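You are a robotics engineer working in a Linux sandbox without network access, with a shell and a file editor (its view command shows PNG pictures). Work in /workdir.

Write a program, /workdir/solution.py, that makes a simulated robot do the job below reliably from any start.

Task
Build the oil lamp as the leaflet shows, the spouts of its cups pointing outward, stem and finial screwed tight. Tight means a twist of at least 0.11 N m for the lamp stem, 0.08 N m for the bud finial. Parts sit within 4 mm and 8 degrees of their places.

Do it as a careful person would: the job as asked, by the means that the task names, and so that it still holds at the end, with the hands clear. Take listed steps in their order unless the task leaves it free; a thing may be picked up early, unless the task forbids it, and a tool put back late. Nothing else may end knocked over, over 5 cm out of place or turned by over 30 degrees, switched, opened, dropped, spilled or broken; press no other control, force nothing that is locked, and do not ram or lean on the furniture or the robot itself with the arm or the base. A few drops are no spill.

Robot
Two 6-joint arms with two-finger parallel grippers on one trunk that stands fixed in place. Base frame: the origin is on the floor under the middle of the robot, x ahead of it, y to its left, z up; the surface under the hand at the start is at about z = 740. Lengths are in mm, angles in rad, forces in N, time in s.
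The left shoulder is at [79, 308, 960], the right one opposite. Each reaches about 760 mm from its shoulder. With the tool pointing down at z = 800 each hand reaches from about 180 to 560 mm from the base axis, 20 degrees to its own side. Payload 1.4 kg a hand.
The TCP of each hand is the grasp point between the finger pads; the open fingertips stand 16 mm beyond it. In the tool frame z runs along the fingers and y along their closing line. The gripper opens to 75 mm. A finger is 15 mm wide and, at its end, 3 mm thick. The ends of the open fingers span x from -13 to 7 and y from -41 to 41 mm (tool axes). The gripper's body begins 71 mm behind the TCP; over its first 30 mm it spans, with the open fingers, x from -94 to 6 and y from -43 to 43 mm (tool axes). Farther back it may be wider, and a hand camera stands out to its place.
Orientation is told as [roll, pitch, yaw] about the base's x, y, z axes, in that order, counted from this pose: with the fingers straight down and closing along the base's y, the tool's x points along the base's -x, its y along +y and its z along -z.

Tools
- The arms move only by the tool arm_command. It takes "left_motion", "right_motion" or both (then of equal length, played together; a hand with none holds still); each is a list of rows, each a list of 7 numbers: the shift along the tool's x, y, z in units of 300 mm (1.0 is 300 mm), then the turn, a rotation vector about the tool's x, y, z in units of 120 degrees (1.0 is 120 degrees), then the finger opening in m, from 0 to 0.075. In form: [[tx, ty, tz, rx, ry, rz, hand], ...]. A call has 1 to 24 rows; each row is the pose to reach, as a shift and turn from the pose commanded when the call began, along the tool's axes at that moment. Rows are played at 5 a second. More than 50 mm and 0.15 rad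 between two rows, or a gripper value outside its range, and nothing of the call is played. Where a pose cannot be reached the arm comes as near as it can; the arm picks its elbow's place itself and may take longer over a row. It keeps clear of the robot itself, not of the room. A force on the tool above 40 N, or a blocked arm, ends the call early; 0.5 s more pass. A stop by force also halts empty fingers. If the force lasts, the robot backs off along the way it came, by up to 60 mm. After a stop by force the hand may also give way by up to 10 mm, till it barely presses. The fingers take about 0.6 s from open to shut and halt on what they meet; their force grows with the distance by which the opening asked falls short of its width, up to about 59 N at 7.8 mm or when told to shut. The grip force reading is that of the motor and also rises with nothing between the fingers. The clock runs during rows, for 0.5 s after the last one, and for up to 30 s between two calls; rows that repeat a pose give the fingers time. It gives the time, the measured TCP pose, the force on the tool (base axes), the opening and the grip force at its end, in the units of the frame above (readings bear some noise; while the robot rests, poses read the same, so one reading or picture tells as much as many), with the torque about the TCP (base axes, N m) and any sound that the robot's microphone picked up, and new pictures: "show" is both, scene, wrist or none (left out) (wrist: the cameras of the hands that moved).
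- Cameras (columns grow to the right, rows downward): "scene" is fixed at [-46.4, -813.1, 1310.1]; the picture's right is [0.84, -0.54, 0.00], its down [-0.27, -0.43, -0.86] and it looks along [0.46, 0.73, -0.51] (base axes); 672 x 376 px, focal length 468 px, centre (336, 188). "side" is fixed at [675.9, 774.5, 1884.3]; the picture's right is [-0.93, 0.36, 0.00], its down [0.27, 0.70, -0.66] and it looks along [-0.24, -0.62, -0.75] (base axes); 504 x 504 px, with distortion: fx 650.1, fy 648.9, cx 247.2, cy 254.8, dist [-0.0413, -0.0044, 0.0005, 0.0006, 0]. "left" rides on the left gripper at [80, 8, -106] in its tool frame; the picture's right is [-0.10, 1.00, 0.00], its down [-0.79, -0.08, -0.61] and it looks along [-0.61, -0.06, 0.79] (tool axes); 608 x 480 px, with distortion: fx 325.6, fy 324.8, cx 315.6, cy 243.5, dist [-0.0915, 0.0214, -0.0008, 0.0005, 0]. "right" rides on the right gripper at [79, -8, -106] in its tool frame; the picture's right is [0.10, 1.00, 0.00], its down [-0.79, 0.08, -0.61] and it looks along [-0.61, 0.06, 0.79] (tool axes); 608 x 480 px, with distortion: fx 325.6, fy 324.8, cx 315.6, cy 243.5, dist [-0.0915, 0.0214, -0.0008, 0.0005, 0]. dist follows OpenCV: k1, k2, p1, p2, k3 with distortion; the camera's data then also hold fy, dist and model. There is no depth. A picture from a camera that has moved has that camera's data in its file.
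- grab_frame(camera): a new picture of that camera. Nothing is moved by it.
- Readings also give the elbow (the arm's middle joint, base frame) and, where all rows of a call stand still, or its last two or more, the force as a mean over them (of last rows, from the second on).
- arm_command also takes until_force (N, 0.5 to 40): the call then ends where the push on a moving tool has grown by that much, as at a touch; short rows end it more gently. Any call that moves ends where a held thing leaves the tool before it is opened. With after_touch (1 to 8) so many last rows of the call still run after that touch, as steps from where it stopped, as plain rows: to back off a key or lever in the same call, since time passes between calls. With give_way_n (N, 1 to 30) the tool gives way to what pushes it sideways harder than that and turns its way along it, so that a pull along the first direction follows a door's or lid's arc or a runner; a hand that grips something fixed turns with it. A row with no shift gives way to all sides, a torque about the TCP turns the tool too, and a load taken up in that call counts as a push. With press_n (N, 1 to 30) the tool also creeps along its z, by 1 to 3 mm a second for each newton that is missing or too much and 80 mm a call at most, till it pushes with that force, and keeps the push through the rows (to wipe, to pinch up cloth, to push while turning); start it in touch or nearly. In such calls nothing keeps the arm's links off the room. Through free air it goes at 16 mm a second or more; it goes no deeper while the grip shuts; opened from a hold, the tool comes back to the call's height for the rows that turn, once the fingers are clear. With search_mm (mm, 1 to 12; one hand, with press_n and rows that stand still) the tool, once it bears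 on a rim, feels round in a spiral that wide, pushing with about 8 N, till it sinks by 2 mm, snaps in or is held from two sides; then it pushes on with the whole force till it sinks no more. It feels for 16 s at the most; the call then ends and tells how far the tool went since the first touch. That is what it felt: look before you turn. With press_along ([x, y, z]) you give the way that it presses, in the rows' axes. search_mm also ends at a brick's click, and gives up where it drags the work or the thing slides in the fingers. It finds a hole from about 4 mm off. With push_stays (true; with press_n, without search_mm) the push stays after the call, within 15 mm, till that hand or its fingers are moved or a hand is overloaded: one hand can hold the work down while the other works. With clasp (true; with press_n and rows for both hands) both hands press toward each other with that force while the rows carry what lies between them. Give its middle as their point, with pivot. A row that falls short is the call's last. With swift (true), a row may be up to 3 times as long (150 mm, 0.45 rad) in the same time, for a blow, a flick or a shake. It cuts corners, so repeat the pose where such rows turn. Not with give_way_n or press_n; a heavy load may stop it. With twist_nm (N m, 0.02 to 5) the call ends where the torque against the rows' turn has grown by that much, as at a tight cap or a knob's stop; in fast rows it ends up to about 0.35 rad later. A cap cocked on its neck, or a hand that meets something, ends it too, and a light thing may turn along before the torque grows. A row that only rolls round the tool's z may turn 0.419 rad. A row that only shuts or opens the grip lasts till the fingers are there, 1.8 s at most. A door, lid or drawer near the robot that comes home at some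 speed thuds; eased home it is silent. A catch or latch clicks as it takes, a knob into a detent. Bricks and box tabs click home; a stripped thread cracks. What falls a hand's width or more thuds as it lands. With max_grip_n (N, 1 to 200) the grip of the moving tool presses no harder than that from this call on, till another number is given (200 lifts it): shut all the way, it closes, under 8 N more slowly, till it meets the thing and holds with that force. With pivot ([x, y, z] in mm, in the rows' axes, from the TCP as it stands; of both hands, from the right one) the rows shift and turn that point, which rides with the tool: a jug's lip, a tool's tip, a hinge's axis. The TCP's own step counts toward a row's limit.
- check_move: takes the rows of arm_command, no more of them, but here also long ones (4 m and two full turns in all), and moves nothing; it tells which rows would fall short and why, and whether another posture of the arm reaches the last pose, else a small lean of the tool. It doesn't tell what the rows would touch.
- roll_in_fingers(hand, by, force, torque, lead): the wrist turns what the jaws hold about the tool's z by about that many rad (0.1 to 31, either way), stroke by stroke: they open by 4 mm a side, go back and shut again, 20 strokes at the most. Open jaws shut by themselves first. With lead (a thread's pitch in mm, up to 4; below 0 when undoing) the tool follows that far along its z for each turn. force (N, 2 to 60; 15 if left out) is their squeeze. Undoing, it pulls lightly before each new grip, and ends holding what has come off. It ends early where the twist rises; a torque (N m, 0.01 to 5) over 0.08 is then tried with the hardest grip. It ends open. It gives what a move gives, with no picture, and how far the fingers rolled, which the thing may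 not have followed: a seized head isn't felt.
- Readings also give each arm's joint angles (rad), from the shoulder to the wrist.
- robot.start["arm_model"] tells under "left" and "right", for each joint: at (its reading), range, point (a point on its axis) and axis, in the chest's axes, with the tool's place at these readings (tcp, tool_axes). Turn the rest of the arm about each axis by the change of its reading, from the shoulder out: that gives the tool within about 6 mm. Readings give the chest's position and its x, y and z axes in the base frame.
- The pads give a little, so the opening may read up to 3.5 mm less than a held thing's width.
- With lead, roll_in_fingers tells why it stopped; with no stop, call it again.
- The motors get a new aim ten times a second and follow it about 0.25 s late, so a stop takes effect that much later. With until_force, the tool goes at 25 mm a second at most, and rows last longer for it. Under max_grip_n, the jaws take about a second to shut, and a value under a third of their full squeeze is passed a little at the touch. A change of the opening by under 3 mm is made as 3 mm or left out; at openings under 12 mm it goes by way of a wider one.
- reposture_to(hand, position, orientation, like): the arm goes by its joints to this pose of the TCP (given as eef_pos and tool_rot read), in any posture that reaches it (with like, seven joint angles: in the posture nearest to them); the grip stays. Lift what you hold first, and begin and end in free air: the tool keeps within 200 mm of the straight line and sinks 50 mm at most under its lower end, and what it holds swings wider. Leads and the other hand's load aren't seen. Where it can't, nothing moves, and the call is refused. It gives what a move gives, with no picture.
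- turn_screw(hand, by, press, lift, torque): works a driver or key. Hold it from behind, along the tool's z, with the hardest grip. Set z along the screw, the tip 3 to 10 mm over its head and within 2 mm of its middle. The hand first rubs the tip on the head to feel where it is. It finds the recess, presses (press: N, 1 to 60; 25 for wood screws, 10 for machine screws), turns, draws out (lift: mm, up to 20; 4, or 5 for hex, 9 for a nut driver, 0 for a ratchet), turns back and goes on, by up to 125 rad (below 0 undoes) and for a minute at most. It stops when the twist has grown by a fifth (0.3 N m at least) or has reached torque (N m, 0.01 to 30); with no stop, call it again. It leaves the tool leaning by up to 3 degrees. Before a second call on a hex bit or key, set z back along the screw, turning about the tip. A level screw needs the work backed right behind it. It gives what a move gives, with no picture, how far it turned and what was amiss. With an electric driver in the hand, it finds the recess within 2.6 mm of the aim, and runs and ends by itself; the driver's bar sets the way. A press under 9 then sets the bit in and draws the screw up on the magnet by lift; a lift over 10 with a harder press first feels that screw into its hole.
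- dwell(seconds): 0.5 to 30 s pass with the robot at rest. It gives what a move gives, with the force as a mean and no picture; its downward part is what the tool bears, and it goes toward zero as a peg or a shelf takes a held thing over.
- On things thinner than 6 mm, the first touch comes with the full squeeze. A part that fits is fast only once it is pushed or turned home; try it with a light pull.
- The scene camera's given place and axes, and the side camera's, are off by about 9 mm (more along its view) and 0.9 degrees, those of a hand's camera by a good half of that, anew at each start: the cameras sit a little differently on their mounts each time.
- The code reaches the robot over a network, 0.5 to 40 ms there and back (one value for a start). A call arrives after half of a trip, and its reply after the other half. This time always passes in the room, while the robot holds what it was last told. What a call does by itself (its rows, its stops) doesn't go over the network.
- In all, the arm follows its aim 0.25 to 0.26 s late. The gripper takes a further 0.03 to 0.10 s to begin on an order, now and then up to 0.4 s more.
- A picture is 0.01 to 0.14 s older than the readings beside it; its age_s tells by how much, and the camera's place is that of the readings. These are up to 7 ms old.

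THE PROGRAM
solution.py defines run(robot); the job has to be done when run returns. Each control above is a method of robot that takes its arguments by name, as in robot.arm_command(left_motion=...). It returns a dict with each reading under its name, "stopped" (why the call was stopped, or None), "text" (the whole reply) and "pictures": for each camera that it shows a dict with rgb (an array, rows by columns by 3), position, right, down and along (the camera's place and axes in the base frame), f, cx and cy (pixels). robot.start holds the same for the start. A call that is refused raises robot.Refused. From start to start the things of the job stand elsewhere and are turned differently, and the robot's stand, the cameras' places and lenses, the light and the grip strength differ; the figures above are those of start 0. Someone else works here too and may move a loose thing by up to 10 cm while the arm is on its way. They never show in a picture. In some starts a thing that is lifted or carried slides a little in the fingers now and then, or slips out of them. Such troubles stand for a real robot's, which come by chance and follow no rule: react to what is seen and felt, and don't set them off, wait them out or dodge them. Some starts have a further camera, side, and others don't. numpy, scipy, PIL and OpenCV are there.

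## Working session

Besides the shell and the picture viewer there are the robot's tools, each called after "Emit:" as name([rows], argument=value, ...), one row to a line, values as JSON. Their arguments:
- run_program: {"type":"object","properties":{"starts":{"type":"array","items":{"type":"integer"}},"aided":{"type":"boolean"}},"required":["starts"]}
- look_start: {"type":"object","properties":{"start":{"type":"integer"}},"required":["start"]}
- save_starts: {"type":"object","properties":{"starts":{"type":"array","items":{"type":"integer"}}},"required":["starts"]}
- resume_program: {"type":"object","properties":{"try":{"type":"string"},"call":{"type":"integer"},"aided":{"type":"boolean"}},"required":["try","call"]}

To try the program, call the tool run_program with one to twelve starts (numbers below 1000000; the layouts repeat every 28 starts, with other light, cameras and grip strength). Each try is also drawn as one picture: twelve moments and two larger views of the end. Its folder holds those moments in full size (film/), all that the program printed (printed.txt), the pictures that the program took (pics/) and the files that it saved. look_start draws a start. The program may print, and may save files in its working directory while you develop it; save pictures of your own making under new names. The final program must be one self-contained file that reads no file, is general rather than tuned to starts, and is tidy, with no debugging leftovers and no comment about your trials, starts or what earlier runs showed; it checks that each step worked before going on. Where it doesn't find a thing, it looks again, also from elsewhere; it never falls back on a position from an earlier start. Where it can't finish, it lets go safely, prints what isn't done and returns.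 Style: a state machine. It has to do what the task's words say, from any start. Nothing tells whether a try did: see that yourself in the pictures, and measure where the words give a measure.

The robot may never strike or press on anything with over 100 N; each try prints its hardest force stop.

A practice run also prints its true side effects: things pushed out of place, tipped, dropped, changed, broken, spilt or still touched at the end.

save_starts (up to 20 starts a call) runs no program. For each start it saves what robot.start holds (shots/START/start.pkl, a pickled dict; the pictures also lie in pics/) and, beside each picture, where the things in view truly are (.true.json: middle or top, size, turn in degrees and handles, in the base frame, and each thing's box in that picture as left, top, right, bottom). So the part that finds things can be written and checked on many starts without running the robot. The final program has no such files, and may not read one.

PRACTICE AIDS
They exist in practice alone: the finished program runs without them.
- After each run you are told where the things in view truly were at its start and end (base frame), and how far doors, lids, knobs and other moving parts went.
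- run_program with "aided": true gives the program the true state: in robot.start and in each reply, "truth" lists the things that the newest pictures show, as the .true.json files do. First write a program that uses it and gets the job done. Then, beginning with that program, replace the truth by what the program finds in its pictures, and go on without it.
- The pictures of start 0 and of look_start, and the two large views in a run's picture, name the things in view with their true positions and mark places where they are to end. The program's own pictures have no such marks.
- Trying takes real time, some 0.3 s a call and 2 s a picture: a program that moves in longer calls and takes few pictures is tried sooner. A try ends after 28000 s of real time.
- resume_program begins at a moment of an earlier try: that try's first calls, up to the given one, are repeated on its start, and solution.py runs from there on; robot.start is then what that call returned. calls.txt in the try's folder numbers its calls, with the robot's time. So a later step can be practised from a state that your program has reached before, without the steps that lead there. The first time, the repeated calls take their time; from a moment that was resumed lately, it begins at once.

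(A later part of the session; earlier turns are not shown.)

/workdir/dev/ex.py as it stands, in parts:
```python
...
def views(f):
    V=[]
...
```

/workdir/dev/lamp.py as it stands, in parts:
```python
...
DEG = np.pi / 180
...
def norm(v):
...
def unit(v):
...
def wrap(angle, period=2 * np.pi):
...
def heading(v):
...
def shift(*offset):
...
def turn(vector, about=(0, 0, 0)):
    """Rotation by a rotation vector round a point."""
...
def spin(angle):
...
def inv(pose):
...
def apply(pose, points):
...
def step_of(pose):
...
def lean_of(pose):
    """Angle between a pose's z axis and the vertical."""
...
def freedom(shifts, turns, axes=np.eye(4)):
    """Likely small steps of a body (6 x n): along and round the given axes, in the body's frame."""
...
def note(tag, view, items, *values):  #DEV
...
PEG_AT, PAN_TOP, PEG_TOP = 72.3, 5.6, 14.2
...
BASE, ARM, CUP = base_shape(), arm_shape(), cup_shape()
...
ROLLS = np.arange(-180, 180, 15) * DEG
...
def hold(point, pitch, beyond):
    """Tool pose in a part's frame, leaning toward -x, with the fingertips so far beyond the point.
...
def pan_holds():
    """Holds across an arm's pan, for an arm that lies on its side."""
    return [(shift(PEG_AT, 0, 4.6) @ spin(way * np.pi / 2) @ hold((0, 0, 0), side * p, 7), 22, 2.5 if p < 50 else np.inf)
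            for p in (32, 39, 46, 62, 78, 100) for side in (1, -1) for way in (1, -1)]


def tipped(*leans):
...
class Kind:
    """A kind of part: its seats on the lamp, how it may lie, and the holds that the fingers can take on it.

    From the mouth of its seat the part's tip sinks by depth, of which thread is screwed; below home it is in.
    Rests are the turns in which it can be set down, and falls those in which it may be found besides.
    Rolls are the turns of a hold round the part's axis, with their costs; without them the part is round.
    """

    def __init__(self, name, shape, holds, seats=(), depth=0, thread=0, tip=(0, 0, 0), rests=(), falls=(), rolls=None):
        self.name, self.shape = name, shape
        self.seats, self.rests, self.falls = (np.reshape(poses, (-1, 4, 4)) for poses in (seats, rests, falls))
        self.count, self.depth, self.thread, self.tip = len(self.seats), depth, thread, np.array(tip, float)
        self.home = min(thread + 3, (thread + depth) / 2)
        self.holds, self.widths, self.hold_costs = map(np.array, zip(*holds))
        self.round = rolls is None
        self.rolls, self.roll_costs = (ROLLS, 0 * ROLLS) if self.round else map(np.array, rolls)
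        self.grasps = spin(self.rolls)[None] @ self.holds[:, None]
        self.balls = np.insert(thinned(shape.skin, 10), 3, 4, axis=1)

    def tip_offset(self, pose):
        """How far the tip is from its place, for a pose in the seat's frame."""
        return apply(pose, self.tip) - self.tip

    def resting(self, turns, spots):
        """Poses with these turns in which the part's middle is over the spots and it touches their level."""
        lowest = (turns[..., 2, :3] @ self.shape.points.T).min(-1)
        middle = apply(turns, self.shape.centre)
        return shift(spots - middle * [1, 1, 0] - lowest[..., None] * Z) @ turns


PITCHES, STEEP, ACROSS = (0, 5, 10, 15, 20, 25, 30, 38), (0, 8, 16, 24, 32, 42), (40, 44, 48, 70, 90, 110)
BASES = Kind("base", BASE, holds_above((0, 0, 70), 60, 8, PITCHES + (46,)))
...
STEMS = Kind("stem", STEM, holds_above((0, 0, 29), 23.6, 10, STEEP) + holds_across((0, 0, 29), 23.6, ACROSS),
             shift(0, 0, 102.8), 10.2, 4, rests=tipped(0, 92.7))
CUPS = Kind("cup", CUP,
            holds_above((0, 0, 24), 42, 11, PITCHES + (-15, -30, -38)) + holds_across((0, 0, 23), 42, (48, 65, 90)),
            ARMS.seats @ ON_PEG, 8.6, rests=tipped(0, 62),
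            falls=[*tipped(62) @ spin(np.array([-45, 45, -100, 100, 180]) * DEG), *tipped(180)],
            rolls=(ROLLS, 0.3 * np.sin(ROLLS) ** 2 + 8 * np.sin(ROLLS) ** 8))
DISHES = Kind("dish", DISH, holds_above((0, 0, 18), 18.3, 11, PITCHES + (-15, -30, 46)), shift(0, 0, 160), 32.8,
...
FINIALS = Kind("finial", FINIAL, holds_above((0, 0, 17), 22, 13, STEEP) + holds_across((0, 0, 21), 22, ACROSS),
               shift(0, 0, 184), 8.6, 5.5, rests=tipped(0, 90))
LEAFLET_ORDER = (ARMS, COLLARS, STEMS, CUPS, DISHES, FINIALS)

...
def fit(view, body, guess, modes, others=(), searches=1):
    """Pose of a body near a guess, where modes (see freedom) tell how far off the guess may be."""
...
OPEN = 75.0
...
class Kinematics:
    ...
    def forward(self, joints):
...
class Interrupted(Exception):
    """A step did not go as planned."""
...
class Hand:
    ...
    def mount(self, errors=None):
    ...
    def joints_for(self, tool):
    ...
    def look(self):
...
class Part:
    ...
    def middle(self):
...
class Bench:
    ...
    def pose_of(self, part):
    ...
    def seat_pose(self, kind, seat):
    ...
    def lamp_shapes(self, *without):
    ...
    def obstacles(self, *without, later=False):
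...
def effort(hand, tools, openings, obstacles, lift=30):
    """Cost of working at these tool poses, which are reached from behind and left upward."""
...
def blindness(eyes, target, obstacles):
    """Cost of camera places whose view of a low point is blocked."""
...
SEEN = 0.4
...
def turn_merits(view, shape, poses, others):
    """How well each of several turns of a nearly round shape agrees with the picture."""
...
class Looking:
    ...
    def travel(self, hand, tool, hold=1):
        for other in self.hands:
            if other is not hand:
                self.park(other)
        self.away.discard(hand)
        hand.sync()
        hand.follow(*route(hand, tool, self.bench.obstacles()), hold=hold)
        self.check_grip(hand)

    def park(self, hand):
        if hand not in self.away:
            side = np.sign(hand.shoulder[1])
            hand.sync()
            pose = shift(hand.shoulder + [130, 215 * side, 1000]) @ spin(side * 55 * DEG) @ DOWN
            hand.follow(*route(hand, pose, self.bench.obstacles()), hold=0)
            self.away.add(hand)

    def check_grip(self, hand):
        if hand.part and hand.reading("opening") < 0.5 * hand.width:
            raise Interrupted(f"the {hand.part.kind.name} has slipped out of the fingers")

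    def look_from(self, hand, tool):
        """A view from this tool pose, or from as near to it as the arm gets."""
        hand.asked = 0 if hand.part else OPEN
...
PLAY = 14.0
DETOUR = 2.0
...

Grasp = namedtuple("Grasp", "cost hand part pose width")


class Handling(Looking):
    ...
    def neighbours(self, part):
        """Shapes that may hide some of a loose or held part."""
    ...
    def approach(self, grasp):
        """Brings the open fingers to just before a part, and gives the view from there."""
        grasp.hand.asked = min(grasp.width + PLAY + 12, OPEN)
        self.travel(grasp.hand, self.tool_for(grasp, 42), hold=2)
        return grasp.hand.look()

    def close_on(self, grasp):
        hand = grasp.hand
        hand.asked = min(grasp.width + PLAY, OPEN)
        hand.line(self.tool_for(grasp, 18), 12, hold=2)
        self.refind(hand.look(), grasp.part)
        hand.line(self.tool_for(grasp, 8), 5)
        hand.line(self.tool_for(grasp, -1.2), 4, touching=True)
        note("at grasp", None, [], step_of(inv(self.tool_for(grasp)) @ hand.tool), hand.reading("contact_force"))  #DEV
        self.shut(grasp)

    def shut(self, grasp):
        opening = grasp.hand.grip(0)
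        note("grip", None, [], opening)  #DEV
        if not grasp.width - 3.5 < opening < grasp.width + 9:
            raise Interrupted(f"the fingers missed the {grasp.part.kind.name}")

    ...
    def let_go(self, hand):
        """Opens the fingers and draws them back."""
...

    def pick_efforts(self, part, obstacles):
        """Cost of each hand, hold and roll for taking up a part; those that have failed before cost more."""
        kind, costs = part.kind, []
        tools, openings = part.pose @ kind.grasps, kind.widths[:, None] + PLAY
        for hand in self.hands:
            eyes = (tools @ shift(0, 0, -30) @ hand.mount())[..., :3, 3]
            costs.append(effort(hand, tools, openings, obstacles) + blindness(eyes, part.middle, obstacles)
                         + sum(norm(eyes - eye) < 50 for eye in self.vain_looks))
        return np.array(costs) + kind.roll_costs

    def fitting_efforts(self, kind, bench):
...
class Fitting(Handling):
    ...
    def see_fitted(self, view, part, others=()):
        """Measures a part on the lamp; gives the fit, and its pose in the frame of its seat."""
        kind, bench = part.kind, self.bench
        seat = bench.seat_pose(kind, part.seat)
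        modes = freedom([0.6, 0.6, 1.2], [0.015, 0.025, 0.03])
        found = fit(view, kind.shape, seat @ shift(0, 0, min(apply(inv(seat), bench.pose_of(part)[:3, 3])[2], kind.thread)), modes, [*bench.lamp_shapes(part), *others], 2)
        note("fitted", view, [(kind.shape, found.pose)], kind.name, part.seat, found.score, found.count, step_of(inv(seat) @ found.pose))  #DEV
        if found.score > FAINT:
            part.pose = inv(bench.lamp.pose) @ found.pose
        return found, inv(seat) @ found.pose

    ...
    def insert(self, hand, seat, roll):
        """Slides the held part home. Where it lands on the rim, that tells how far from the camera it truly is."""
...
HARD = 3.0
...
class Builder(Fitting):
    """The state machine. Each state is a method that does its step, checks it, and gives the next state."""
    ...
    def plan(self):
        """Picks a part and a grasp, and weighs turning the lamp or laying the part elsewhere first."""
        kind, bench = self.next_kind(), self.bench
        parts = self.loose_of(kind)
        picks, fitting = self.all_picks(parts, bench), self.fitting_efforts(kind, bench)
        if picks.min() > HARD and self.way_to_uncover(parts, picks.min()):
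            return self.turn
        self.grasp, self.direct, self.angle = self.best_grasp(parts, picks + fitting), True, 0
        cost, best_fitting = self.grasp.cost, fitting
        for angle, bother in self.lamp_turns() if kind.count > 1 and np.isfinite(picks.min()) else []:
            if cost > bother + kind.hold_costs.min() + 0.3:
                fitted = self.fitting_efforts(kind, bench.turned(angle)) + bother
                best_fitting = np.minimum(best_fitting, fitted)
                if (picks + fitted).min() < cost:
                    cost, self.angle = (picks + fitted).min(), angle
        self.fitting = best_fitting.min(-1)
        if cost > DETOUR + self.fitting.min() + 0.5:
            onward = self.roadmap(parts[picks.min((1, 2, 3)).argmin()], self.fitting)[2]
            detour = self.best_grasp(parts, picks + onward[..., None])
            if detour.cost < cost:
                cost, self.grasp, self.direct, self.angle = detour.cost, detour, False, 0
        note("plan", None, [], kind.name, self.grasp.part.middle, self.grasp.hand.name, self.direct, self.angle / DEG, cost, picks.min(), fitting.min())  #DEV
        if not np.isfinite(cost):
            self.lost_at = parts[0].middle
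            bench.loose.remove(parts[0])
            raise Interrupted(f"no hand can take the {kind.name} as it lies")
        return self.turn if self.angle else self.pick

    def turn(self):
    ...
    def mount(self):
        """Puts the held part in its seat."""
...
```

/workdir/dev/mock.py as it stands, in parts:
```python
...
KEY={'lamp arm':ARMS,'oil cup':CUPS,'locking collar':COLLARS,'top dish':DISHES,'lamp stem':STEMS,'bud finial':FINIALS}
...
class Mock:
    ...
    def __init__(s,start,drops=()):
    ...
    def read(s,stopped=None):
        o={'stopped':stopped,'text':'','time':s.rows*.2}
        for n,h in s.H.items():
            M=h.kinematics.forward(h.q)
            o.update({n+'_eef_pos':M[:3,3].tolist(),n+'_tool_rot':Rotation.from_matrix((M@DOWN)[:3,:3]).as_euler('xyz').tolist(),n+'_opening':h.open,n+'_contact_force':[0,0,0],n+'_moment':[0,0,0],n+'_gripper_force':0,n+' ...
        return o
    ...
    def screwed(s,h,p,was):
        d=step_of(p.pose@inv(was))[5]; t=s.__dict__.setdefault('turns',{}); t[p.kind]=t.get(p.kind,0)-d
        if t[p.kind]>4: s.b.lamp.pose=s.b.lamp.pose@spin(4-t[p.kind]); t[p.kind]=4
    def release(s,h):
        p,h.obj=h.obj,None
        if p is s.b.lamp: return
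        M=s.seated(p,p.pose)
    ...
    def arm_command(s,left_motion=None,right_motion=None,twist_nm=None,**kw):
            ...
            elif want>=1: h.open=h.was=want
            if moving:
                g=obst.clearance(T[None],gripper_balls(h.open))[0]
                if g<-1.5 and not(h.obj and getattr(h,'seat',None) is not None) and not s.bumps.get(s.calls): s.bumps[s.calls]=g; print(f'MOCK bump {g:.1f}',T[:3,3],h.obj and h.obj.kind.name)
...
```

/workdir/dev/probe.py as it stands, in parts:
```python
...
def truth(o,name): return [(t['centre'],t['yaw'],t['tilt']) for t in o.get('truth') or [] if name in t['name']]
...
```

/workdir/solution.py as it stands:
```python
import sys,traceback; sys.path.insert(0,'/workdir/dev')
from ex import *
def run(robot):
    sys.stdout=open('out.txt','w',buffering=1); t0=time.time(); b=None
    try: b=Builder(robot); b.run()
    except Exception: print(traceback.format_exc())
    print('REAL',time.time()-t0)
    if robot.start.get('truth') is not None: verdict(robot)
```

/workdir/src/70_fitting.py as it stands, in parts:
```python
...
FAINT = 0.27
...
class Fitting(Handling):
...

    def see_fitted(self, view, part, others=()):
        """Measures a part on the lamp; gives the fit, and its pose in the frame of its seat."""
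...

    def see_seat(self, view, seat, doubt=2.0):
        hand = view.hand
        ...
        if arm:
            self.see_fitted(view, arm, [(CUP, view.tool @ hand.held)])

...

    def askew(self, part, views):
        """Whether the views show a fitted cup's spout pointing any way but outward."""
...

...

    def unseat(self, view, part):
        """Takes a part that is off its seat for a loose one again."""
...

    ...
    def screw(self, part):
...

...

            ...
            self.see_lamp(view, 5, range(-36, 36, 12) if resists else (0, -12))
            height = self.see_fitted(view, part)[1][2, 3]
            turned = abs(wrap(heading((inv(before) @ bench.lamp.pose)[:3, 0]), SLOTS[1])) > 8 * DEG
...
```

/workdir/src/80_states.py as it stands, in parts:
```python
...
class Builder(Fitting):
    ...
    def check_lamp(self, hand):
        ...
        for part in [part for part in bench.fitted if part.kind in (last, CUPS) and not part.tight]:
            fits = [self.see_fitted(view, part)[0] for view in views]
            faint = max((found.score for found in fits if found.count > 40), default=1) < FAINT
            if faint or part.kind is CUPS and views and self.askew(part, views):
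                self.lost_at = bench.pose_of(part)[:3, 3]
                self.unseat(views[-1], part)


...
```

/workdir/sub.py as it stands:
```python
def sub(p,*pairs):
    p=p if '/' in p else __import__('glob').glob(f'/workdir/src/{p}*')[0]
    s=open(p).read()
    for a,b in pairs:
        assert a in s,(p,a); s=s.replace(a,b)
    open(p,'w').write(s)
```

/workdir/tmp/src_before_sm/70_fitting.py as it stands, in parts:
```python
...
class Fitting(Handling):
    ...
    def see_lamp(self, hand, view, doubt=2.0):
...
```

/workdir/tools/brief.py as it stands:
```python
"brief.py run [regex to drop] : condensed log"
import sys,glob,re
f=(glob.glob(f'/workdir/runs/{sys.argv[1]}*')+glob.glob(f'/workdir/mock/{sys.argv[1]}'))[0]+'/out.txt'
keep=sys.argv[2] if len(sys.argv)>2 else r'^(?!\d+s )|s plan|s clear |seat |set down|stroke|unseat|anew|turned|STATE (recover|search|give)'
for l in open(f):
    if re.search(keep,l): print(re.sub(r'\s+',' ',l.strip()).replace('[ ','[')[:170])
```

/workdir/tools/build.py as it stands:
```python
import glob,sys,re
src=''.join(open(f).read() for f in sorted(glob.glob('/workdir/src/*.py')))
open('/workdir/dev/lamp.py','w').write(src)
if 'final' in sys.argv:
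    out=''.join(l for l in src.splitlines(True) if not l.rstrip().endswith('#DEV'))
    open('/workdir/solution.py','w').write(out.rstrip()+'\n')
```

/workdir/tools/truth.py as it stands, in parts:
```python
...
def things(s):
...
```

```bash
cd /workdir; cat > tmp/t.py <<'E'
import sys; sys.path.insert(0,'/workdir/dev')
from mock import *
R=Mock(19); b=R.b; arm=max((p for p in b.loose if p.kind is ARMS),key=lambda p:p.middle[0]); print(arm.middle,b.leaflet[1][:3,3])
b.loose=[p for p in b.loose if p.kind is not ARMS]+[arm]
ob=b.obstacles(arm); h=R.H['right']
for way in (30,45,55,70,90):
    T=np.array([arm.pose@shift(PEG_AT,0,4.6)@spin(way*DEG)@hold((0,0,0),p,7) for p in (32,39,46,52,58)])
    print(way,h.joints_for(T)[1],h.joints_for(shift(0,0,30)@T)[1],effort(h,T,36,ob))
import truth
for L in range(28):
    T=truth.things(L); S=np.array([[60,300],[60,-300]]); 
    print(L,[(t['name'].split()[-1],int(norm(S-t['centre'][:2]).min())) for t in T if norm(S-t['centre'][:2]).min()>540 and 'board' not in t['name']],end='; ')
E
python tmp/t.py
```

```text
[ 698.04 -154.7   778.6 ] [ 548.45 -547.71  740.  ]
30 [-0.58 -0.32 -0.07  0.13  0.31] [-0.62 -0.35 -0.1   0.11  0.3 ] [ inf  inf  inf 0.33 0.35]
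45 [-0.5  -0.22  0.06  0.27  0.46] [-0.54 -0.25  0.03  0.25  0.45] [ inf  inf  inf 1.03  inf]
55 [-0.49 -0.19  0.08  0.3   0.49] [-0.53 -0.23  0.05  0.28  0.48] [ inf  inf 1.52  inf  inf]
70 [-0.52 -0.24  0.03  0.24  0.43] [-0.56 -0.27  0.    0.22  0.42] [inf inf inf inf inf]
90 [-0.66 -0.42 -0.19 -0.01  0.16] [-0.7  -0.46 -0.22 -0.03  0.15] [ inf  inf  inf  inf 0.99]
0 []; 1 [('cup', 579), ('collar', 550), ('dish', 548), ('stem', 646)]; 2 [('collar', 554)]; 3 [('cup', 632), ('cup', 598), ('collar', 608)]; 4 [('cup', 560), ('collar', 620), ('finial', 574)]; 5 [('cup', 599), ('arm', 546), ('dish', 637)]; 6 [('cup', 603), ('cup', 637), ('dish', 574)]; 7 [('cup', 549), ('collar', 559)]; 8 [('cup', 558)]; 9 [('cup', 574)]; 10 [('cup', 603), ('finial', 623)]; 11 [('finial', 627)]; 12 [('cup', 542), ('stem', 568)]; 13 [('cup', 568), ('cup', 540)]; 14 []; 15 [('cup', 560), ('collar', 599), ('dish', 575)]; 16 [('cup', 594), ('dish', 572), ('finial', 569)]; 17 [('collar', 593), ('dish', 542)]; 18 [('cup', 606), ('stem', 595)]; 19 [('arm', 655), ('arm', 619), ('arm', 585), ('arm', 552), ('collar', 562)]; 20 []; 21 [('cup', 595), ('collar', 545), ('finial', 611)]; 22 [('cup', 595), ('cup', 563), ('stem', 569)]; 23 [('cup', 591)]; 24 [('cup', 581)]; 25 []; 26 [('cup', 653), ('cup', 609), ('cup', 628), ('paperweight', 563)]; 27 []; 
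```

```bash
cd /workdir; cat > tmp/t.py <<'E'
import sys; sys.path.insert(0,'/workdir/dev')
from mock import *
import truth
for L in range(28):
    T=truth.things(L); B=[t for t in T if 'board' in t['name']]
    for t in T:
        if t['name'] not in KEY and 'board' not in t['name'] and 'base' not in t['name']: print(L,t['name'],t['centre'],t['size'],t['yaw'],'| board',B and B[0]['centre'][:2])
E
python tmp/t.py
```

```text
0 red pill case [280.0, 525.0, 749.0] [48.0, 48.0, 18.0] 90.0 | board []
4 red pill case [380.0, 575.0, 749.0] [48.0, 48.0, 18.0] 90.0 | board []
5 red pill case [430.0, 525.0, 749.0] [48.0, 48.0, 18.0] 90.0 | board []
5 brass paperweight [520.0, 525.0, 748.0] [44.0, 44.0, 17.0] 100.0 | board []
11 red pill case [330.0, 575.0, 749.0] [48.0, 48.0, 18.0] 90.0 | board []
13 red pill case [330.0, 575.0, 749.0] [48.0, 48.0, 18.0] 90.0 | board []
14 red pill case [330.0, 575.0, 749.0] [48.0, 48.0, 18.0] 90.0 | board []
16 red pill case [380.0, 525.0, 749.0] [48.0, 48.0, 18.0] 90.0 | board []
17 red pill case [380.0, 575.0, 749.0] [48.0, 48.0, 18.0] 90.0 | board []
18 red pill case [330.0, 625.0, 749.0] [48.0, 48.0, 18.0] 90.0 | board []
18 brass paperweight [420.0, 625.0, 748.0] [44.0, 44.0, 17.0] 100.0 | board []
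20 red pill case [280.0, 575.0, 749.0] [48.0, 48.0, 18.0] 90.0 | board []
24 red pill case [380.0, 575.0, 749.0] [48.0, 48.0, 18.0] 90.0 | board []
25 red pill case [330.0, 525.0, 749.0] [48.0, 48.0, 18.0] 90.0 | board []
26 red pill case [430.0, 625.0, 749.0] [48.0, 48.0, 18.0] 90.0 | board []
26 brass paperweight [520.0, 625.0, 748.0] [44.0, 44.0, 17.0] 100.0 | board []
```

```bash
cd /workdir; python - <<'E'
from sub import sub
sub('27',
('''    """Holds across an arm's pan, for an arm that lies on its side."""
    return [(shift(PEG_AT, 0, 4.6) @ spin(way * np.pi / 2) @ hold((0, 0, 0), side * p, 7), 22, 2.5 if p < 50 else np.inf)
            for p in (32, 39, 46, 62, 78, 100) for side in (1, -1) for way in (1, -1)]
''','''    """Holds across an arm's pan, for an arm that lies on its side or stands far off."""
    slants = [(90, side * p) for p in (32, 39, 46, 62, 78, 100) for side in (1, -1)] + [(30, 51), (30, 56)]
    return [(shift(PEG_AT, 0, 4.6) @ spin(way * azimuth * DEG) @ hold((0, 0, 0), p, 7), 22, 2.5 if abs(p) < 50 else np.inf)
            for azimuth, p in slants for way in (1, -1)]
'''))
s=open('src/70_fitting.py').read()
a=s.index('    def askew(self'); b=s.index('    def unseat(self')
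s=s[:a]+'''    def sits(self, part, views):
        """Whether the view that shows a fitted part best has it in its seat, and a cup's spout pointing outward."""
        fits = [each for each in (self.see_fitted(view, part) for view in views) if each[0].count > 40]
        if not fits:
            return True
        found, local = max(fits, key=lambda each: each[0].score)
        if part.kind is CUPS:
            turns, others = found.pose @ spin(np.arange(4) * np.pi / 2), self.bench.lamp_shapes(part)
            merits = sum(turn_merits(view, CUP, turns, others) for view in views)
            note("spout", None, [], merits - merits[0])  #DEV
            if merits.max() > merits[0] + 10:
                return False
        return found.score > FAINT and norm(local[:3, 3]) < 3 + part.kind.thread and lean_of(local) < 6 * DEG

    def leave(self, hand, part):
        """Lets go of a seated part and looks that it has stayed."""
        self.let_go(hand)
        view = hand.look()
        self.see_lamp(view, 4)
        if not self.sits(part, [view]):
            raise Interrupted(f"the {part.kind.name} may not sit in its place")

'''+s[b:]
open('src/70_fitting.py','w').write(s)
s=open('src/80_states.py').read()
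a=s.index('            fits = [self.see_fitted'); b=s.index('                self.lost_at = bench.pose_of(part)')
s=s[:a]+'            if not self.sits(part, views):\n'+s[b:]
open('src/80_states.py','w').write(s)
s=open('dev/mock.py').read()
s=s.replace("if t[p.kind]>4: s.b.lamp.pose=s.b.lamp.pose@spin(4-t[p.kind]); t[p.kind]=4","s.tq=0\n        if t[p.kind]>4: s.b.lamp.pose=s.b.lamp.pose@spin(4-t[p.kind]); t[p.kind]=4\n        s.tq=.55*(t[p.kind]>3.99)")
s=s.replace("n+'_moment':[0,0,0]","n+'_moment':[0,0,getattr(s,'tq',0)]")
s=s.replace("            if moving:\n","            if twist_nm and getattr(s,'tq',0): h.cmd=h.kinematics.forward(h.q); return s.read('stopped: twist')\n            if moving:\n")
s=s.replace("p,h.obj=h.obj,None","p,h.obj=h.obj,None; s.tq=0")
open('dev/mock.py','w').write(s)
E
python tools/build.py; (python dev/mock.py 27 & python dev/mock.py 19; wait); python tools/brief.py m_start19 'plan|^[a-zA-Z]|set down' | tail -32;  python tools/brief.py m_start27 'screwed|spout|^[a-zA-Z]' | tail -20
```

```text
19 179s calls 307 pics 152 rows 1967 fitted 10 bumps 0 0 
27 191s calls 468 pics 194 rows 2867 fitted 14 bumps 0 0 
80s plan collar [569.97 -62.36 757.58] right True 0.00 0.81 0.00 0.00
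86s STATE plan
86s plan stem [533.14 -119.65 760.23] right True 0.00 1.97 0.00 0.00
103s STATE plan
104s plan cup [387.3 -580.48 761.81] right True 0.00 0.02 0.00 0.00
109s STATE plan
109s plan cup [277.67 -307.16 762.46] right True 0.00 0.05 0.00 0.00
113s STATE plan
114s plan cup [224.33 -406.79 762.84] right True 0.00 1.47 0.00 0.00
117s STATE plan
118s plan cup [174.18 -662.01 756.33] left True 0.00 inf inf 0.03
plan: no hand can take the cup as it lies
127s STATE plan
128s plan cup [95.7 -529.06 762.5 ] left True 0.00 inf inf 0.03
plan: no hand can take the cup as it lies
138s STATE plan
138s plan cup [171.13 -662.61 756.68] left True 0.00 inf inf 0.03
plan: no hand can take the cup as it lies
147s STATE plan
148s plan cup [95.88 -529.12 762.8 ] left True 0.00 inf inf 0.03
plan: no hand can take the cup as it lies
157s STATE plan
158s plan cup [171.03 -662.53 757.01] left True 0.00 inf inf 0.03
plan: no hand can take the cup as it lies
167s STATE plan
168s plan cup [95.88 -529.12 762.82] left True 0.00 inf inf 0.03
plan: no hand can take the cup as it lies
178s STATE plan
179s plan cup [171.03 -662.53 757. ] left True 0.00 inf inf 0.03
plan: no hand can take the cup as it lies
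Not done: 2 x cup not fitted; 1 x dish not fitted; 1 x finial not fitted
REAL 179.04261302947998
mount: the cup may not sit in its place
150s spout [0. -46.59 -59.24 -34.47]
150s spout [0. -50.07 -49.84 -36.02]
150s spout [0. -18.26 -21.38 -15.45]
150s spout [0. -41.18 -46.05 -58.08]
recover: the cup does not sit in its place
157s spout [0. -46.05 -59.2 -34.23]
157s spout [0. -50.23 -49.11 -35.05]
158s spout [0. -17.86 -20.56 -15.13]
165s spout [0. -29.74 -21.26 -36. ]
178s spout [0. -38.86 -27.67 -35.63]
187s screwed 0.03 [0.48 -0.53 0.07][-0.04 -0.02 -0.06] [0, 0, np.float64(0.0)] [0, 0, 0]
191s screwed -0.07 [-0.09 0.29 -0.4 ][-0.07 -0.06 -12.24] [0, 0, np.float64(0.55)] [0, 0, 0]
199s spout [0. -45.33 -46.64 -46.17]
199s spout [0. -42.58 -36.58 -44.98]
199s spout [0. -16.75 -13.39 -16.68]
199s spout [0. -39.27 -40.92 -46.83]
199s spout [0. -14.15 -16.98 -21.12]
The lamp is built.
REAL 191.33369040489197
```

```bash
cd /workdir; python - <<'E'
from sub import sub
sub('40',('over = balls[..., [0, 2]] - [174, 880]','over = np.stack([balls[..., 0], abs(balls[..., 1]), balls[..., 2]], -1) - [174, 435, 880]'))
E
python tools/build.py; (python dev/mock.py 19 & python dev/mock.py 26; wait); python tools/brief.py m_start19 ' plan |^[a-zA-Z]|set down' | tail -16;  python tools/brief.py m_start26 ' plan |^[a-zA-Z]|set down' | tail -30; python tools/brief.py m_start27 'fitted|unseat|^[a-zA-Z]' | grep -B3 -A12 "may not"
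```

```text
19 206s calls 414 pics 187 rows 2469 fitted 14 bumps 0 0 
26 215s calls 358 pics 161 rows 2249 fitted 11 bumps 0 0 
113s plan cup [387.33 -580.42 761.83] right True 0.00 0.02 0.00 0.00
120s plan cup [277.67 -307.16 762.46] right True 0.00 0.21 0.00 0.00
130s plan cup [224.33 -406.79 762.84] right True 0.00 0.57 0.00 0.00
135s plan cup [170.62 -662.82 757.19] right False 0.00 8.52 4.07 0.15
142s plan cup [174.16 -661.21 755.77] right False 0.00 2.17 0.00 0.15
148s set down cup right [185.43 -581.32 749. ] 0.00 0.19 0.15 54
149s plan cup [190.17 -577.76 761.4 ] right True 0.00 0.33 0.00 0.15
149s plan cup [191.46 -581.25 761.93] right True 0.00 0.33 0.00 0.15
156s plan dish [290.14 -615.95 761.07] right True 0.00 0.18 0.00 0.18
162s plan finial [235.89 -690.07 760.37] right False 0.00 3.50 0.00 0.35
164s set down finial right [279.04 -669.19 760. ] 90.00 1.52 1.50 79
165s plan finial [260. -680.26 759.68] right True 0.00 1.50 0.00 0.35
mount: the finial may not sit in its place
tighten: out of reach
The lamp is built.
REAL 205.887633562088
66s plan arm [554. 206.94 779.34] left True 0.00 0.31 0.00 0.29
70s plan arm [554.2 164.98 779.04] left True 18.00 1.62 0.01 0.84
73s plan arm [554.2 164.98 779.04] left True 0.00 0.73 0.01 0.44
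77s plan arm [554.87 332.08 778.74] left True 72.00 1.76 0.01 0.61
82s plan arm [554.87 332.08 778.74] left True 0.00 0.56 0.01 0.25
86s plan collar [469.64 180.11 757.4 ] left True 0.00 0.22 0.00 0.01
91s plan stem [386.71 308.26 760.19] left True 0.00 1.97 0.00 0.11
tighten: out of reach
118s plan cup [415.11 -390.05 753.14] right True 0.00 0.18 0.00 0.00
125s plan cup [394.38 -222.06 762.2 ] right True 0.00 0.26 0.00 0.00
134s plan cup [635.44 -99.1 762.14] right True 0.00 2.21 0.00 0.00
142s plan cup [685.18 -357.13 753.37] right False 0.00 2.03 0.03 0.00
144s set down cup right [576.16 -329.22 749. ] 0.00 0.42 0.36 61
152s plan cup [573.78 -333.35 762.03] right True 0.00 0.43 0.00 0.00
158s plan cup [704.19 -193.28 755.08] left True 0.00 inf inf 0.02
plan: no hand can take the cup as it lies
167s plan cup [700.25 -191.78 758.42] left True 0.00 inf inf 0.02
plan: no hand can take the cup as it lies
177s plan cup [704.05 -189.9 761.71] left True 0.00 inf inf 0.02
plan: no hand can take the cup as it lies
186s plan cup [704.1 -189.9 761.69] left True 0.00 inf inf 0.02
plan: no hand can take the cup as it lies
196s plan cup [704.14 -189.91 761.67] left True 0.00 inf inf 0.02
plan: no hand can take the cup as it lies
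206s plan cup [704.05 -189.9 761.72] left True 0.00 inf inf 0.02
plan: no hand can take the cup as it lies
216s plan cup [704.09 -189.92 761.66] left True 0.00 inf inf 0.02
plan: no hand can take the cup as it lies
Not done: 1 x cup not fitted; 1 x dish not fitted; 1 x finial not fitted
REAL 215.11925435066223
127s fitted#185 arm 4 0.18 62 [-0.01 -0.02 0.08][0.04 -0.44 -0.12]
128s fitted#187 arm 4 0.25 42 [0.09 0.32 -0.23][-0.03 0.56 -0.36]
128s fitted#190 cup 4 0.24 193 [-0.09 0.03 -0.04][0.04 -0.13 0.01]
mount: the cup may not sit in its place
135s fitted#193 cup 2 0.51 90 [0.04 -0.14 0.15][-0.02 -0.72 -0.07]
135s fitted#194 cup 2 0.46 101 [-0.05 -0.01 0.57][0.04 -0.63 0.06]
135s fitted#195 cup 0 0.36 189 [-0.15 -0.12 0.14][0.38 -0.06 -0.26]
135s fitted#196 cup 0 0.53 73 [-0.04 -0.23 0.18][0.13 -0.02 -0.02]
135s fitted#197 cup 4 0.53 145 [0.14 -0.12 -0.08][0.14 0.11 -0.41]
135s fitted#198 cup 4 0.53 169 [-0.03 -0.03 -0.13][0.24 0.33 0.02]
138s fitted#204 arm 1 0.32 101 [-0.13 0.09 0.04][0.15 -0.38 -0.05]
139s fitted#205 arm 1 0.44 63 [-0.09 -0. 0.05][0. -0.46 0.01]
139s fitted#207 arm 1 0.44 75 [-0.18 -0. 0.08][-0.02 -0.33 0.01]
140s fitted#209 arm 1 0.30 51 [0.2 0.06 -0.72][-0.03 1.74 -0.4 ]
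142s fitted#212 cup 1 0.35 210 [-1.27 0.2 3.2 ][0.31 -0.6 -2.51]
mount: the cup may not sit in its place
149s fitted#215 cup 2 0.57 193 [-0.11 -0.03 0.48][0.08 -0.18 -0.07]
150s fitted#216 cup 2 0.69 110 [-0.07 0.04 0.47][0.09 -0.29 -0.05]
150s fitted#217 cup 0 0.55 169 [-0.04 -0.05 0.34][0.32 0.04 -0.19]
150s fitted#218 cup 0 0.48 136 [-0.03 -0.06 0.82][-0.17 -0.56 -0.34]
150s fitted#219 cup 4 0.57 100 [0.05 0.11 0.04][0.02 -0.25 0.29]
150s fitted#220 cup 4 0.58 64 [0.06 0.11 0.55][-0.03 -0.78 0.07]
150s fitted#221 cup 1 0.27 102 [-0.31 -0.68 1.96][0.63 -0.33 -0.11]
150s fitted#222 cup 1 0.57 201 [-0.95 -0.06 3.08][-0.18 -1.71 0.13]
150s unseated#223 0.57 [0.12 0.25 0.37][0.21 -0.12 0.16]
recover: the cup does not sit in its place
157s fitted#226 cup 2 0.57 192 [-0.1 0.07 0.4 ][0.04 -0.16 -0.11]
157s fitted#227 cup 2 0.69 110 [-0.07 0.07 0.43][0.05 -0.15 -0.17]
```

```bash
cd /workdir; cat > tmp/t.py <<'E'
import sys; sys.path.insert(0,'/workdir/dev')
from mock import *
for L in range(28):
    R=Mock(L); b=R.b; B=Builder(R); B.bench=b; lf=b.leaflet; out=[]
    for p in b.loose:
        c=[]
        for b.leaflet in (None,lf): c.append(B.pick_efforts(p,b.obstacles(p)).min())
        if max(c)>1.5: out.append(f'{p.kind.name}{p.middle[:2].round()} lean {lean_of(p.pose)/DEG:.0f}: {c[0]:.1f}/{c[1]:.1f}')
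    print(L,out,flush=True)
E
python tmp/t.py
```

```text
0 []
1 ['stem[706. 324.] lean 93: inf/inf']
2 []
3 ['cup[655. -85.] lean 62: 5.8/5.8']
4 ['finial[595.  90.] lean 90: 7.6/7.6']
5 []
6 []
7 []
8 ['finial[ 536. -339.] lean 90: 4.6/4.6']
9 []
10 ['finial[623. -33.] lean 90: inf/inf']
11 []
12 []
13 []
14 []
15 []
16 ['finial[ 609. -452.] lean 90: 7.6/7.6']
17 []
18 ['stem[653. 242.] lean 93: 5.5/5.5']
19 []
20 []
21 ['finial[607.  27.] lean 90: inf/inf']
22 ['stem[629. 278.] lean 93: 3.4/3.4']
23 ['stem[420. 200.] lean 93: 1.8/1.8']
24 []
25 []
26 ['cup[ 704. -191.] lean 62: inf/inf']
27 []
```

View /workdir/shots/26/pics/000_scene.png

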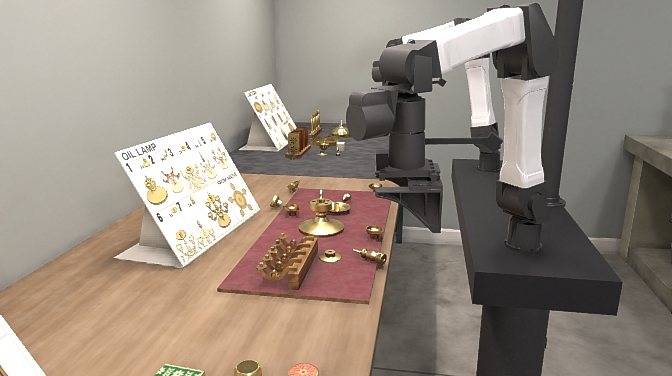

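```bash
cd /workdir; cat > tmp/t.py <<'E'
import sys; sys.path.insert(0,'/workdir/dev')
from mock import *
PT={STEMS:29,FINIALS:21,CUPS:23}
for L,k,xy in ((1,STEMS,(706,324)),(3,CUPS,(655,-85)),(4,FINIALS,(595,90)),(8,FINIALS,(536,-339)),(10,FINIALS,(623,-33)),(16,FINIALS,(609,-452)),(18,STEMS,(653,242)),(21,FINIALS,(607,27)),(22,STEMS,(629,278)),(26,CUPS,(704,-191))):
    R=Mock(L); b=R.b; b.leaflet=None; p=min(b.loose,key=lambda p:norm(p.middle[:2]-xy)); ob=b.obstacles(p)
    h=min(R.H.values(),key=lambda h:norm(h.shoulder[:2]-xy)); print(L,k.name,'axis-radial',int(wrap(heading(p.pose[:3,2])-heading(p.middle-h.shoulder))/DEG),end=': ')
    for d in (0,15,30,45):
      out=[]
      for side in (1,-1):
        P=np.array([15,25,32,40,44,48,55,62,70,90,100,110,118,125,132,136,140])
        H=np.array([[shift(0,0,PT[k])@turn(s*d*DEG*X)@hold((0,0,0),side*q,6.5) for q in P] for s in (1,-1)])
        T=p.pose@spin(ROLLS)[:,None,None]@H; c=effort(h,T,min(k.widths[0]+PLAY+30*np.sin(d*DEG),75),ob)+blindness((T@shift(0,0,-30)@h.mount())[...,:3,3],p.middle,ob)
        c=c.min((0,1)); out.append(f'{side*P[c.argmin()]}:{c.min():.1f}' if np.isfinite(c.min()) else '-')
      print(f' d{d}',*out,end=' |')
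    print()
E
python tmp/t.py
```

```text
1 stem axis-radial 30:  d0 132:1.9 - | d15 132:8.2 - | d30 - - | d45 - - |
3 cup axis-radial -113:  d0 40:5.5 -25:5.2 | d15 - -15:1.9 | d30 70:6.0 -15:0.0 | d45 70:1.1 -15:0.5 |
4 finial axis-radial -44:  d0 118:0.6 - | d15 118:0.1 -110:1.2 | d30 118:0.4 -100:6.6 | d45 125:9.8 - |
8 finial axis-radial 173:  d0 - -90:4.6 | d15 - -90:6.2 | d30 - -90:6.6 | d45 - -90:5.2 |
10 finial axis-radial 68:  d0 125:10.3 -118:6.5 | d15 - - | d30 132:0.5 - | d45 132:0.3 - |
16 finial axis-radial -50:  d0 118:0.4 - | d15 118:0.1 -110:0.9 | d30 118:0.1 -100:6.1 | d45 118:0.1 -90:6.9 |
18 stem axis-radial 31:  d0 118:0.5 - | d15 132:0.1 - | d30 118:0.4 -125:0.6 | d45 118:0.2 - |
21 finial axis-radial 35:  d0 - - | d15 132:3.1 - | d30 - -132:12.1 | d45 125:0.6 - |
22 stem axis-radial 73:  d0 90:3.6 -90:3.4 | d15 125:0.1 -118:0.4 | d30 125:0.0 -90:4.4 | d45 118:0.1 -55:1.7 |
26 cup axis-radial -98:  d0 - - | d15 - - | d30 90:3.7 - | d45 70:1.4 -15:5.5 |
```

```bash
cd /workdir; python - <<'E'
from sub import sub
sub('27',
('''    def __init__(self, name, shape, holds, seats=(), depth=0, thread=0, tip=(0, 0, 0), rests=(), falls=(), rolls=None):
        self.name, self.shape = name, shape
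''','''    def __init__(self, name, shape, holds, seats=(), depth=0, thread=0, tip=(0, 0, 0), rests=(), falls=(), rolls=None,
                 waist=None):
        self.name, self.shape, self.waist = name, shape, waist
'''),
('''without them the part is round.
''','''without them the part is round.
    The waist is the height of a place on the axis that can be gripped from any side while the part lies.
'''),
('10.2, 4, rests=tipped(0, 92.7))','10.2, 4, rests=tipped(0, 92.7), waist=29)'),
('8 * np.sin(ROLLS) ** 8))','8 * np.sin(ROLLS) ** 8), waist=21)'),
('8.6, 5.5, rests=tipped(0, 90))','8.6, 5.5, rests=tipped(0, 90), waist=21)'),
('(40, 44, 48, 70, 90, 110)','(40, 44, 48, 70, 90, 110, 122)'),
('LEAFLET_ORDER = ','''SLANTS = spin(ROLLS)[:, None] @ np.array([hold((0, 0, 0), p, 6.5) for p in (-43, -36, -25, 0, 25, 36, 43, 48)])
LEAFLET_ORDER = '''),
)
sub('60',
('''Grasp = namedtuple("Grasp", "cost hand part pose width")
''','''
class Grasp(namedtuple("Grasp", "cost hand part pose width")):
    """A hand's way to take a part: the tool's pose in the part's frame, and the part's width there."""

    @property
    def skew(self):
        return abs(self.pose[2, 1])

    @property
    def opening(self):
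        return self.width + PLAY + 30 * self.skew
'''),
('min(grasp.width + PLAY + 12, OPEN)','min(grasp.opening + 12, OPEN)'),
('hand.asked = min(grasp.width + PLAY, OPEN)','hand.asked = min(grasp.opening, OPEN)'),
('''if not grasp.width - 3.5 < opening < grasp.width + 9:''','''if not grasp.width - 3.5 - 15 * grasp.skew < opening < grasp.opening - 5:'''),
('''        self.check_grip(hand)
        self.see_held(hand.look())

    def see_held(self, view):
        """Finds how the part sits in the fingers, even if it has slid."""
        hand = view.hand
        part, shape = hand.part, hand.part.kind.shape
        part.pose, pad = view.tool @ hand.held, inv(hand.held) @ shift(0, 0, 8)
        others = self.neighbours(part)
        found = fit(view, shape, part.pose, freedom([1.5, 0.7, 1.5], [0.02, 0.04, 0.03], pad), others, 2)
        wide = fit(view, shape, part.pose, freedom([4, 1, 4], [0.04, 0.2, 0.06], pad), others, 3)
        found = wide if wide.score > found.score + 0.04 else found
''','''        self.check_grip(hand)
        self.see_held(hand.look())

    def see_held(self, view):
        """Finds how the part sits in the fingers, even if it has slid, or they have turned it square to themselves."""
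        hand = view.hand
        part, shape = hand.part, hand.part.kind.shape
        part.pose, pad = view.tool @ hand.held, inv(hand.held) @ shift(0, 0, 8)
        others, axis = self.neighbours(part), hand.held[:3, 2]
        found = fit(view, shape, part.pose, freedom([1.5, 0.7, 1.5], [0.02, 0.04, 0.03], pad), others, 2)
        for share in (0, 0.5, 1) if abs(axis[1]) > 0.15 else (0,):
            held = turn(share * np.arcsin(axis[1]) * unit(np.cross(Y, axis)), 9 * Z) @ hand.held
            modes = freedom([4, 1, 4], [0.04, 0.2, 0.06], inv(held) @ shift(0, 0, 8))
            wide = fit(view, shape, view.tool @ held, modes, others, 3)
            found = wide if wide.score > found.score + 0.04 else found
'''),
('''    def pick_efforts(self, part, obstacles):
        """Cost of each hand, hold and roll for taking up a part; those that have failed before cost more."""
        kind, costs = part.kind, []
        tools, openings = part.pose @ kind.grasps, kind.widths[:, None] + PLAY
        for hand in self.hands:
            eyes = (tools @ shift(0, 0, -30) @ hand.mount())[..., :3, 3]
            costs.append(effort(hand, tools, openings, obstacles) + blindness(eyes, part.middle, obstacles)
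                         + sum(norm(eyes - eye) < 50 for eye in self.vain_looks))
        return np.array(costs) + kind.roll_costs
''','''    def taking(self, hand, part, tools, openings, obstacles):
        """Cost of taking up a part at these tool poses; those that have failed before cost more."""
        eyes = (tools @ shift(0, 0, -30) @ hand.mount())[..., :3, 3]
        return (effort(hand, tools, openings, obstacles) + blindness(eyes, part.middle, obstacles)
                + sum(norm(eyes - eye) < 50 for eye in self.vain_looks))

    def pick_efforts(self, part, obstacles):
        """Cost of each hand, hold and roll for taking up a part."""
        kind = part.kind
        tools, openings = part.pose @ kind.grasps, kind.widths[:, None] + PLAY
        return np.array([self.taking(hand, part, tools, openings, obstacles) for hand in self.hands]) + kind.roll_costs

    def skew_grasp(self, part, hand):
        """A hand's best grasp on a lying part that none of the proper holds can reach."""
        kind = part.kind
        poses = (inv(part.pose) @ shift(apply(part.pose, kind.waist * Z)) @ SLANTS).reshape(-1, 4, 4)
        skews = abs(poses[:, 2, 1])
        openings = kind.widths[0] + PLAY + 5 * np.round(6 * skews)
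        costs = self.taking(hand, part, part.pose @ poses, openings, self.bench.obstacles(part))
        costs += np.where(skews < 0.75, 8 * skews ** 2, np.inf)
        return Grasp(costs.min(), hand, part, poses[costs.argmin()], kind.widths[0])
'''),
)
sub('70',
('''seat @ shift(0, 0, min(apply(inv(seat), bench.pose_of(part)[:3, 3])[2], kind.thread)), modes, [*bench.lamp_shapes(part), *others], 2)''',
 '''seat @ shift(0, 0, height), modes, [*bench.lamp_shapes(part), *others], 2)'''),
('''        modes = freedom([0.6, 0.6, 1.2], [0.015, 0.025, 0.03])
''','''        height = np.clip((inv(seat) @ bench.pose_of(part))[2, 3], 0, kind.thread)
        modes = freedom([0.6, 0.6, 1.2 if kind.round else 0.7], [0.015, 0.025, 0.03])
'''),
('norm(local[:3, 3]) < 3 + part.kind.thread and lean_of(local) < 6 * DEG','norm(local[:3, 3]) < 4 + part.kind.thread and lean_of(local) < 7 * DEG'),
)
sub('80',
('''        note("plan", None''','''        for part in parts if kind.waist and cost > HARD else []:
            for skew in (self.skew_grasp(part, hand) for hand in self.hands):
                if skew.cost + DETOUR + self.fitting.min() + 1 < cost:
                    cost, self.grasp, self.direct, self.angle = skew.cost + DETOUR + self.fitting.min() + 1, skew, False, 0
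        note("plan", None'''),
('cost, picks.min(), fitting.min())  #DEV','cost, picks.min(), fitting.min(), self.grasp.skew)  #DEV'),
)
E
python tools/build.py
cat > tmp/t.py <<'E'
import sys; sys.path.insert(0,'/workdir/dev')
from mock import *
for L in range(28):
    R=Mock(L); b=R.b; B=Builder(R); B.bench=b; lf=b.leaflet; out=[]
    for p in b.loose:
        c=B.pick_efforts(p,b.obstacles(p)).min()
        if c>1.5:
            g=min((B.skew_grasp(p,h) for h in B.hands),key=lambda g:g.cost) if p.kind.waist else None
            out.append(f'{p.kind.name}{p.middle[:2].round()} lean {lean_of(p.pose)/DEG:.0f}: {c:.1f}'+(f' skew {g.cost:.1f} {np.arcsin(g.skew)/DEG:.0f}' if g else ''))
    if out: print(L,out,flush=True)
E
python tmp/t.py
```

```text
1 ['stem[706. 324.] lean 93: 7.6 skew inf 33']
3 ['cup[655. -85.] lean 62: 5.8 skew 1.7 23']
8 ['finial[ 536. -339.] lean 90: 4.6 skew inf 11']
10 ['finial[623. -33.] lean 90: 6.8 skew 2.4 19']
21 ['finial[607.  27.] lean 90: 12.0 skew 2.2 21']
22 ['stem[629. 278.] lean 93: 3.4 skew 0.4 11']
23 ['stem[420. 200.] lean 93: 1.8 skew 0.8 4']
26 ['cup[ 704. -191.] lean 62: inf skew 4.2 39']
```

```bash
cd /workdir; (python dev/mock.py 1 21 & python dev/mock.py 26 10; wait); for s in 1 21 26 10; do echo == $s; python tools/brief.py m_start$s ' plan (stem|fin|cup .*False)|^[a-zA-Z]|set down| clear |MOCK' | tail -16; done
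```

```text
1 183s calls 434 pics 179 rows 2581 fitted 14 bumps 1 -2.2791915038912975 
26 216s calls 446 pics 188 rows 2695 fitted 14 bumps 0 0 
10 175s calls 420 pics 179 rows 2595 fitted 14 bumps 1 -3.6713634749403354 
21 210s calls 468 pics 197 rows 2802 fitted 13 bumps 2 -3.75337313 
== 1
38s clear finial [364.36 84.33 761.03] 0.00 inf 3.01
41s set down finial left [324.73 268.63 749. ] 0.00 1.12 0.97 71
79s plan stem [706.24 323.28 750.84] left False 0.00 3.47 8.69 0.01 0.05
82s set down stem left [524.74 233.66 762.58] 92.70 2.53 2.11 67
MOCK bump -2.3 [525.12 256.41 761.95] stem
85s plan stem [524.65 277.92 760.06] left False 0.00 2.15 0.00 0.01 0.00
89s set down stem left [384.77 318.58 749. ] 0.00 0.08 0.01 67
90s plan stem [384.73 318.64 794.17] left True 0.00 0.01 0.00 0.01 0.00
138s plan cup [434.78 -62.46 762.13] right False 0.00 2.16 0.02 0.10 0.00
141s set down cup right [343.41 -117.76 749. ] 0.00 0.19 0.14 67
155s plan finial [324.5 268.38 771.13] left True 0.00 0.41 0.00 0.41 0.00
The lamp is built.
REAL 183.32935738563538
== 21
227s clear finial [606.11 26.41 760.39] 10.89 inf 14.57
MOCK bump -3.8 [600.93 24.38 766.11] None
230s set down finial right [503.96 -279.12 760. ] 90.00 2.36 1.51 67
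MOCK bump -3.7 [505.31 -295.1 761.55] finial
mount: the collar may not sit in its place
270s plan stem [531.38 -62.67 760.85] right False 0.00 2.31 0.00 0.00 0.00
273s set down stem right [334.03 -120.56 749. ] 0.00 0.38 0.01 65
274s plan stem [334.36 -120.51 794.3 ] left True 0.00 0.00 0.00 0.00 0.00
318s plan cup [579.67 -351.79 755.29] right False 0.00 2.39 0.00 0.25 0.00
320s set down cup right [347.27 -152.44 749. ] 0.00 0.54 0.39 66
336s plan finial [504.33 -300.64 760.01] right True 0.00 1.50 0.00 0.41 0.00
mount: the finial may not sit in its place
recover: the finial does not sit in its place
355s plan finial [369.21 47.65 954.64] left True 0.00 0.41 0.00 0.41 0.00
The lamp is built.
REAL 210.1166341304779
== 26
48s clear stem [380.21 170.59 760.8 ] 0.00 2.28 3.85
50s set down stem left [386.64 263.43 762.58] 92.70 1.92 1.85 59
90s plan stem [386.71 308.26 760.19] left True 0.00 1.97 0.00 0.11 0.00
tighten: out of reach
131s plan cup [685.18 -357.13 753.37] right False 0.00 2.03 0.03 0.00 0.00
133s set down cup right [576.16 -329.22 749. ] 0.00 0.42 0.36 61
145s plan cup [704.19 -193.28 755.08] right False 0.00 7.21 inf 0.02 0.63
152s set down cup right [396.32 271.87 761.4 ] 61.87 1.01 0.02 61
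159s plan cup [396.18 257.99 764.06] left False 0.00 2.02 0.00 0.02 0.00
160s set down cup left [394.76 311.44 749. ] 0.00 0.07 0.02 61
178s plan finial [496.36 -254.72 760.47] right False 0.00 3.16 0.00 0.55 0.00
182s set down finial right [374.87 -171.73 749. ] 0.00 1.09 0.97 84
183s plan finial [374.95 -171.65 770.66] left True 0.00 0.93 0.00 0.55 0.00
mount: the finial may not sit in its place
The lamp is built.
REAL 216.0508418083191
== 10
253s clear cup [313.48 -18.07 762.12] 0.00 inf 2.00
255s set down cup right [368.31 -222.06 749. ] 0.00 0.11 0.00 47
256s clear cup [322.49 -147.65 762.69] 0.00 1.67 2.00
258s set down cup right [461.87 -258.18 749. ] 0.00 0.09 0.00 44
294s plan stem [424.11 215.06 760.86] left False 0.00 4.39 0.91 0.05 0.12
297s set down stem left [384.51 215.05 762.58] 92.70 1.88 1.85 66
298s plan stem [384.61 259.62 759.97] left True 0.00 2.02 0.00 0.05 0.00
338s plan cup [641.21 -136.53 752.83] right False 0.00 2.36 0.00 0.36 0.00
340s set down cup right [544.99 -146.21 749. ] 0.00 0.58 0.53 63
352s plan finial [623.22 -31.94 760.22] right False 0.00 5.76 6.20 0.44 0.33
356s set down finial right [334.46 278.29 760. ] 90.00 2.85 1.50 79
MOCK bump -3.7 [334.62 291.22 759.9 ] finial
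357s plan finial [334.58 299.98 759.38] left True 0.00 1.50 0.00 0.44 0.00
mount: the finial may not sit in its place
The lamp is built.
REAL 175.07818865776062
```

```bash
cd /workdir; python - <<'E'
from sub import sub
s=open('src/70_fitting.py').read()
a=s.index('    def see_fitted(self'); b=s.index('    def see_seat(self')
s=s[:a]+'''    def see_fitted(self, views, part, others=(), doubts=(1,)):
        """Measures a part on the lamp; gives the best fit, and its pose in the frame of its seat."""
        kind, bench = part.kind, self.bench
        seat, others = bench.seat_pose(kind, part.seat), [*bench.lamp_shapes(part), *others]
        guess = seat @ shift(0, 0, np.clip((inv(seat) @ bench.pose_of(part))[2, 3], 0, kind.thread))
        modes = freedom([0.6, 0.6, 1.2 if kind.round else 0.7], [0.015, 0.025, 0.03])
        found = max((fit(view, kind.shape, guess, modes * doubt, others, 2) for view in views for doubt in doubts),
                    key=lambda each: each.score * min(each.count, 80))
        note("fitted", views[0], [(kind.shape, found.pose)], kind.name, part.seat, found.score, found.count, step_of(inv(seat) @ found.pose))  #DEV
        if found.score > FAINT:
            part.pose = inv(bench.lamp.pose) @ found.pose
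        return found, inv(seat) @ found.pose

'''+s[b:]
open('src/70_fitting.py','w').write(s)
sub('70',
('self.see_fitted(view, arm, [','self.see_fitted([view], arm, ['),
('height = self.see_fitted(view, part)','height = self.see_fitted([view], part)'),
('''        fits = [each for each in (self.see_fitted(view, part) for view in views) if each[0].count > 40]
        if not fits:
            return True
        found, local = max(fits, key=lambda each: each[0].score)
''','''        found, local = self.see_fitted(views, part)
        if found.score < SEEN:
            found, local = self.see_fitted(views, part, doubts=(1, 3))
        if found.count < 40:
            return True
'''),
('Whether the view that shows a fitted part best has it in its seat, and','Whether the views, as far as they show a fitted part, have it in its seat, and'),
)
sub('80',('            if not self.sits(part, views):','            if views and not self.sits(part, views):'))
E
python tools/build.py; python dev/mock.py 27
```

```text
27 95s calls 454 pics 187 rows 2787 fitted 14 bumps 1 -2.133102244531642 
```

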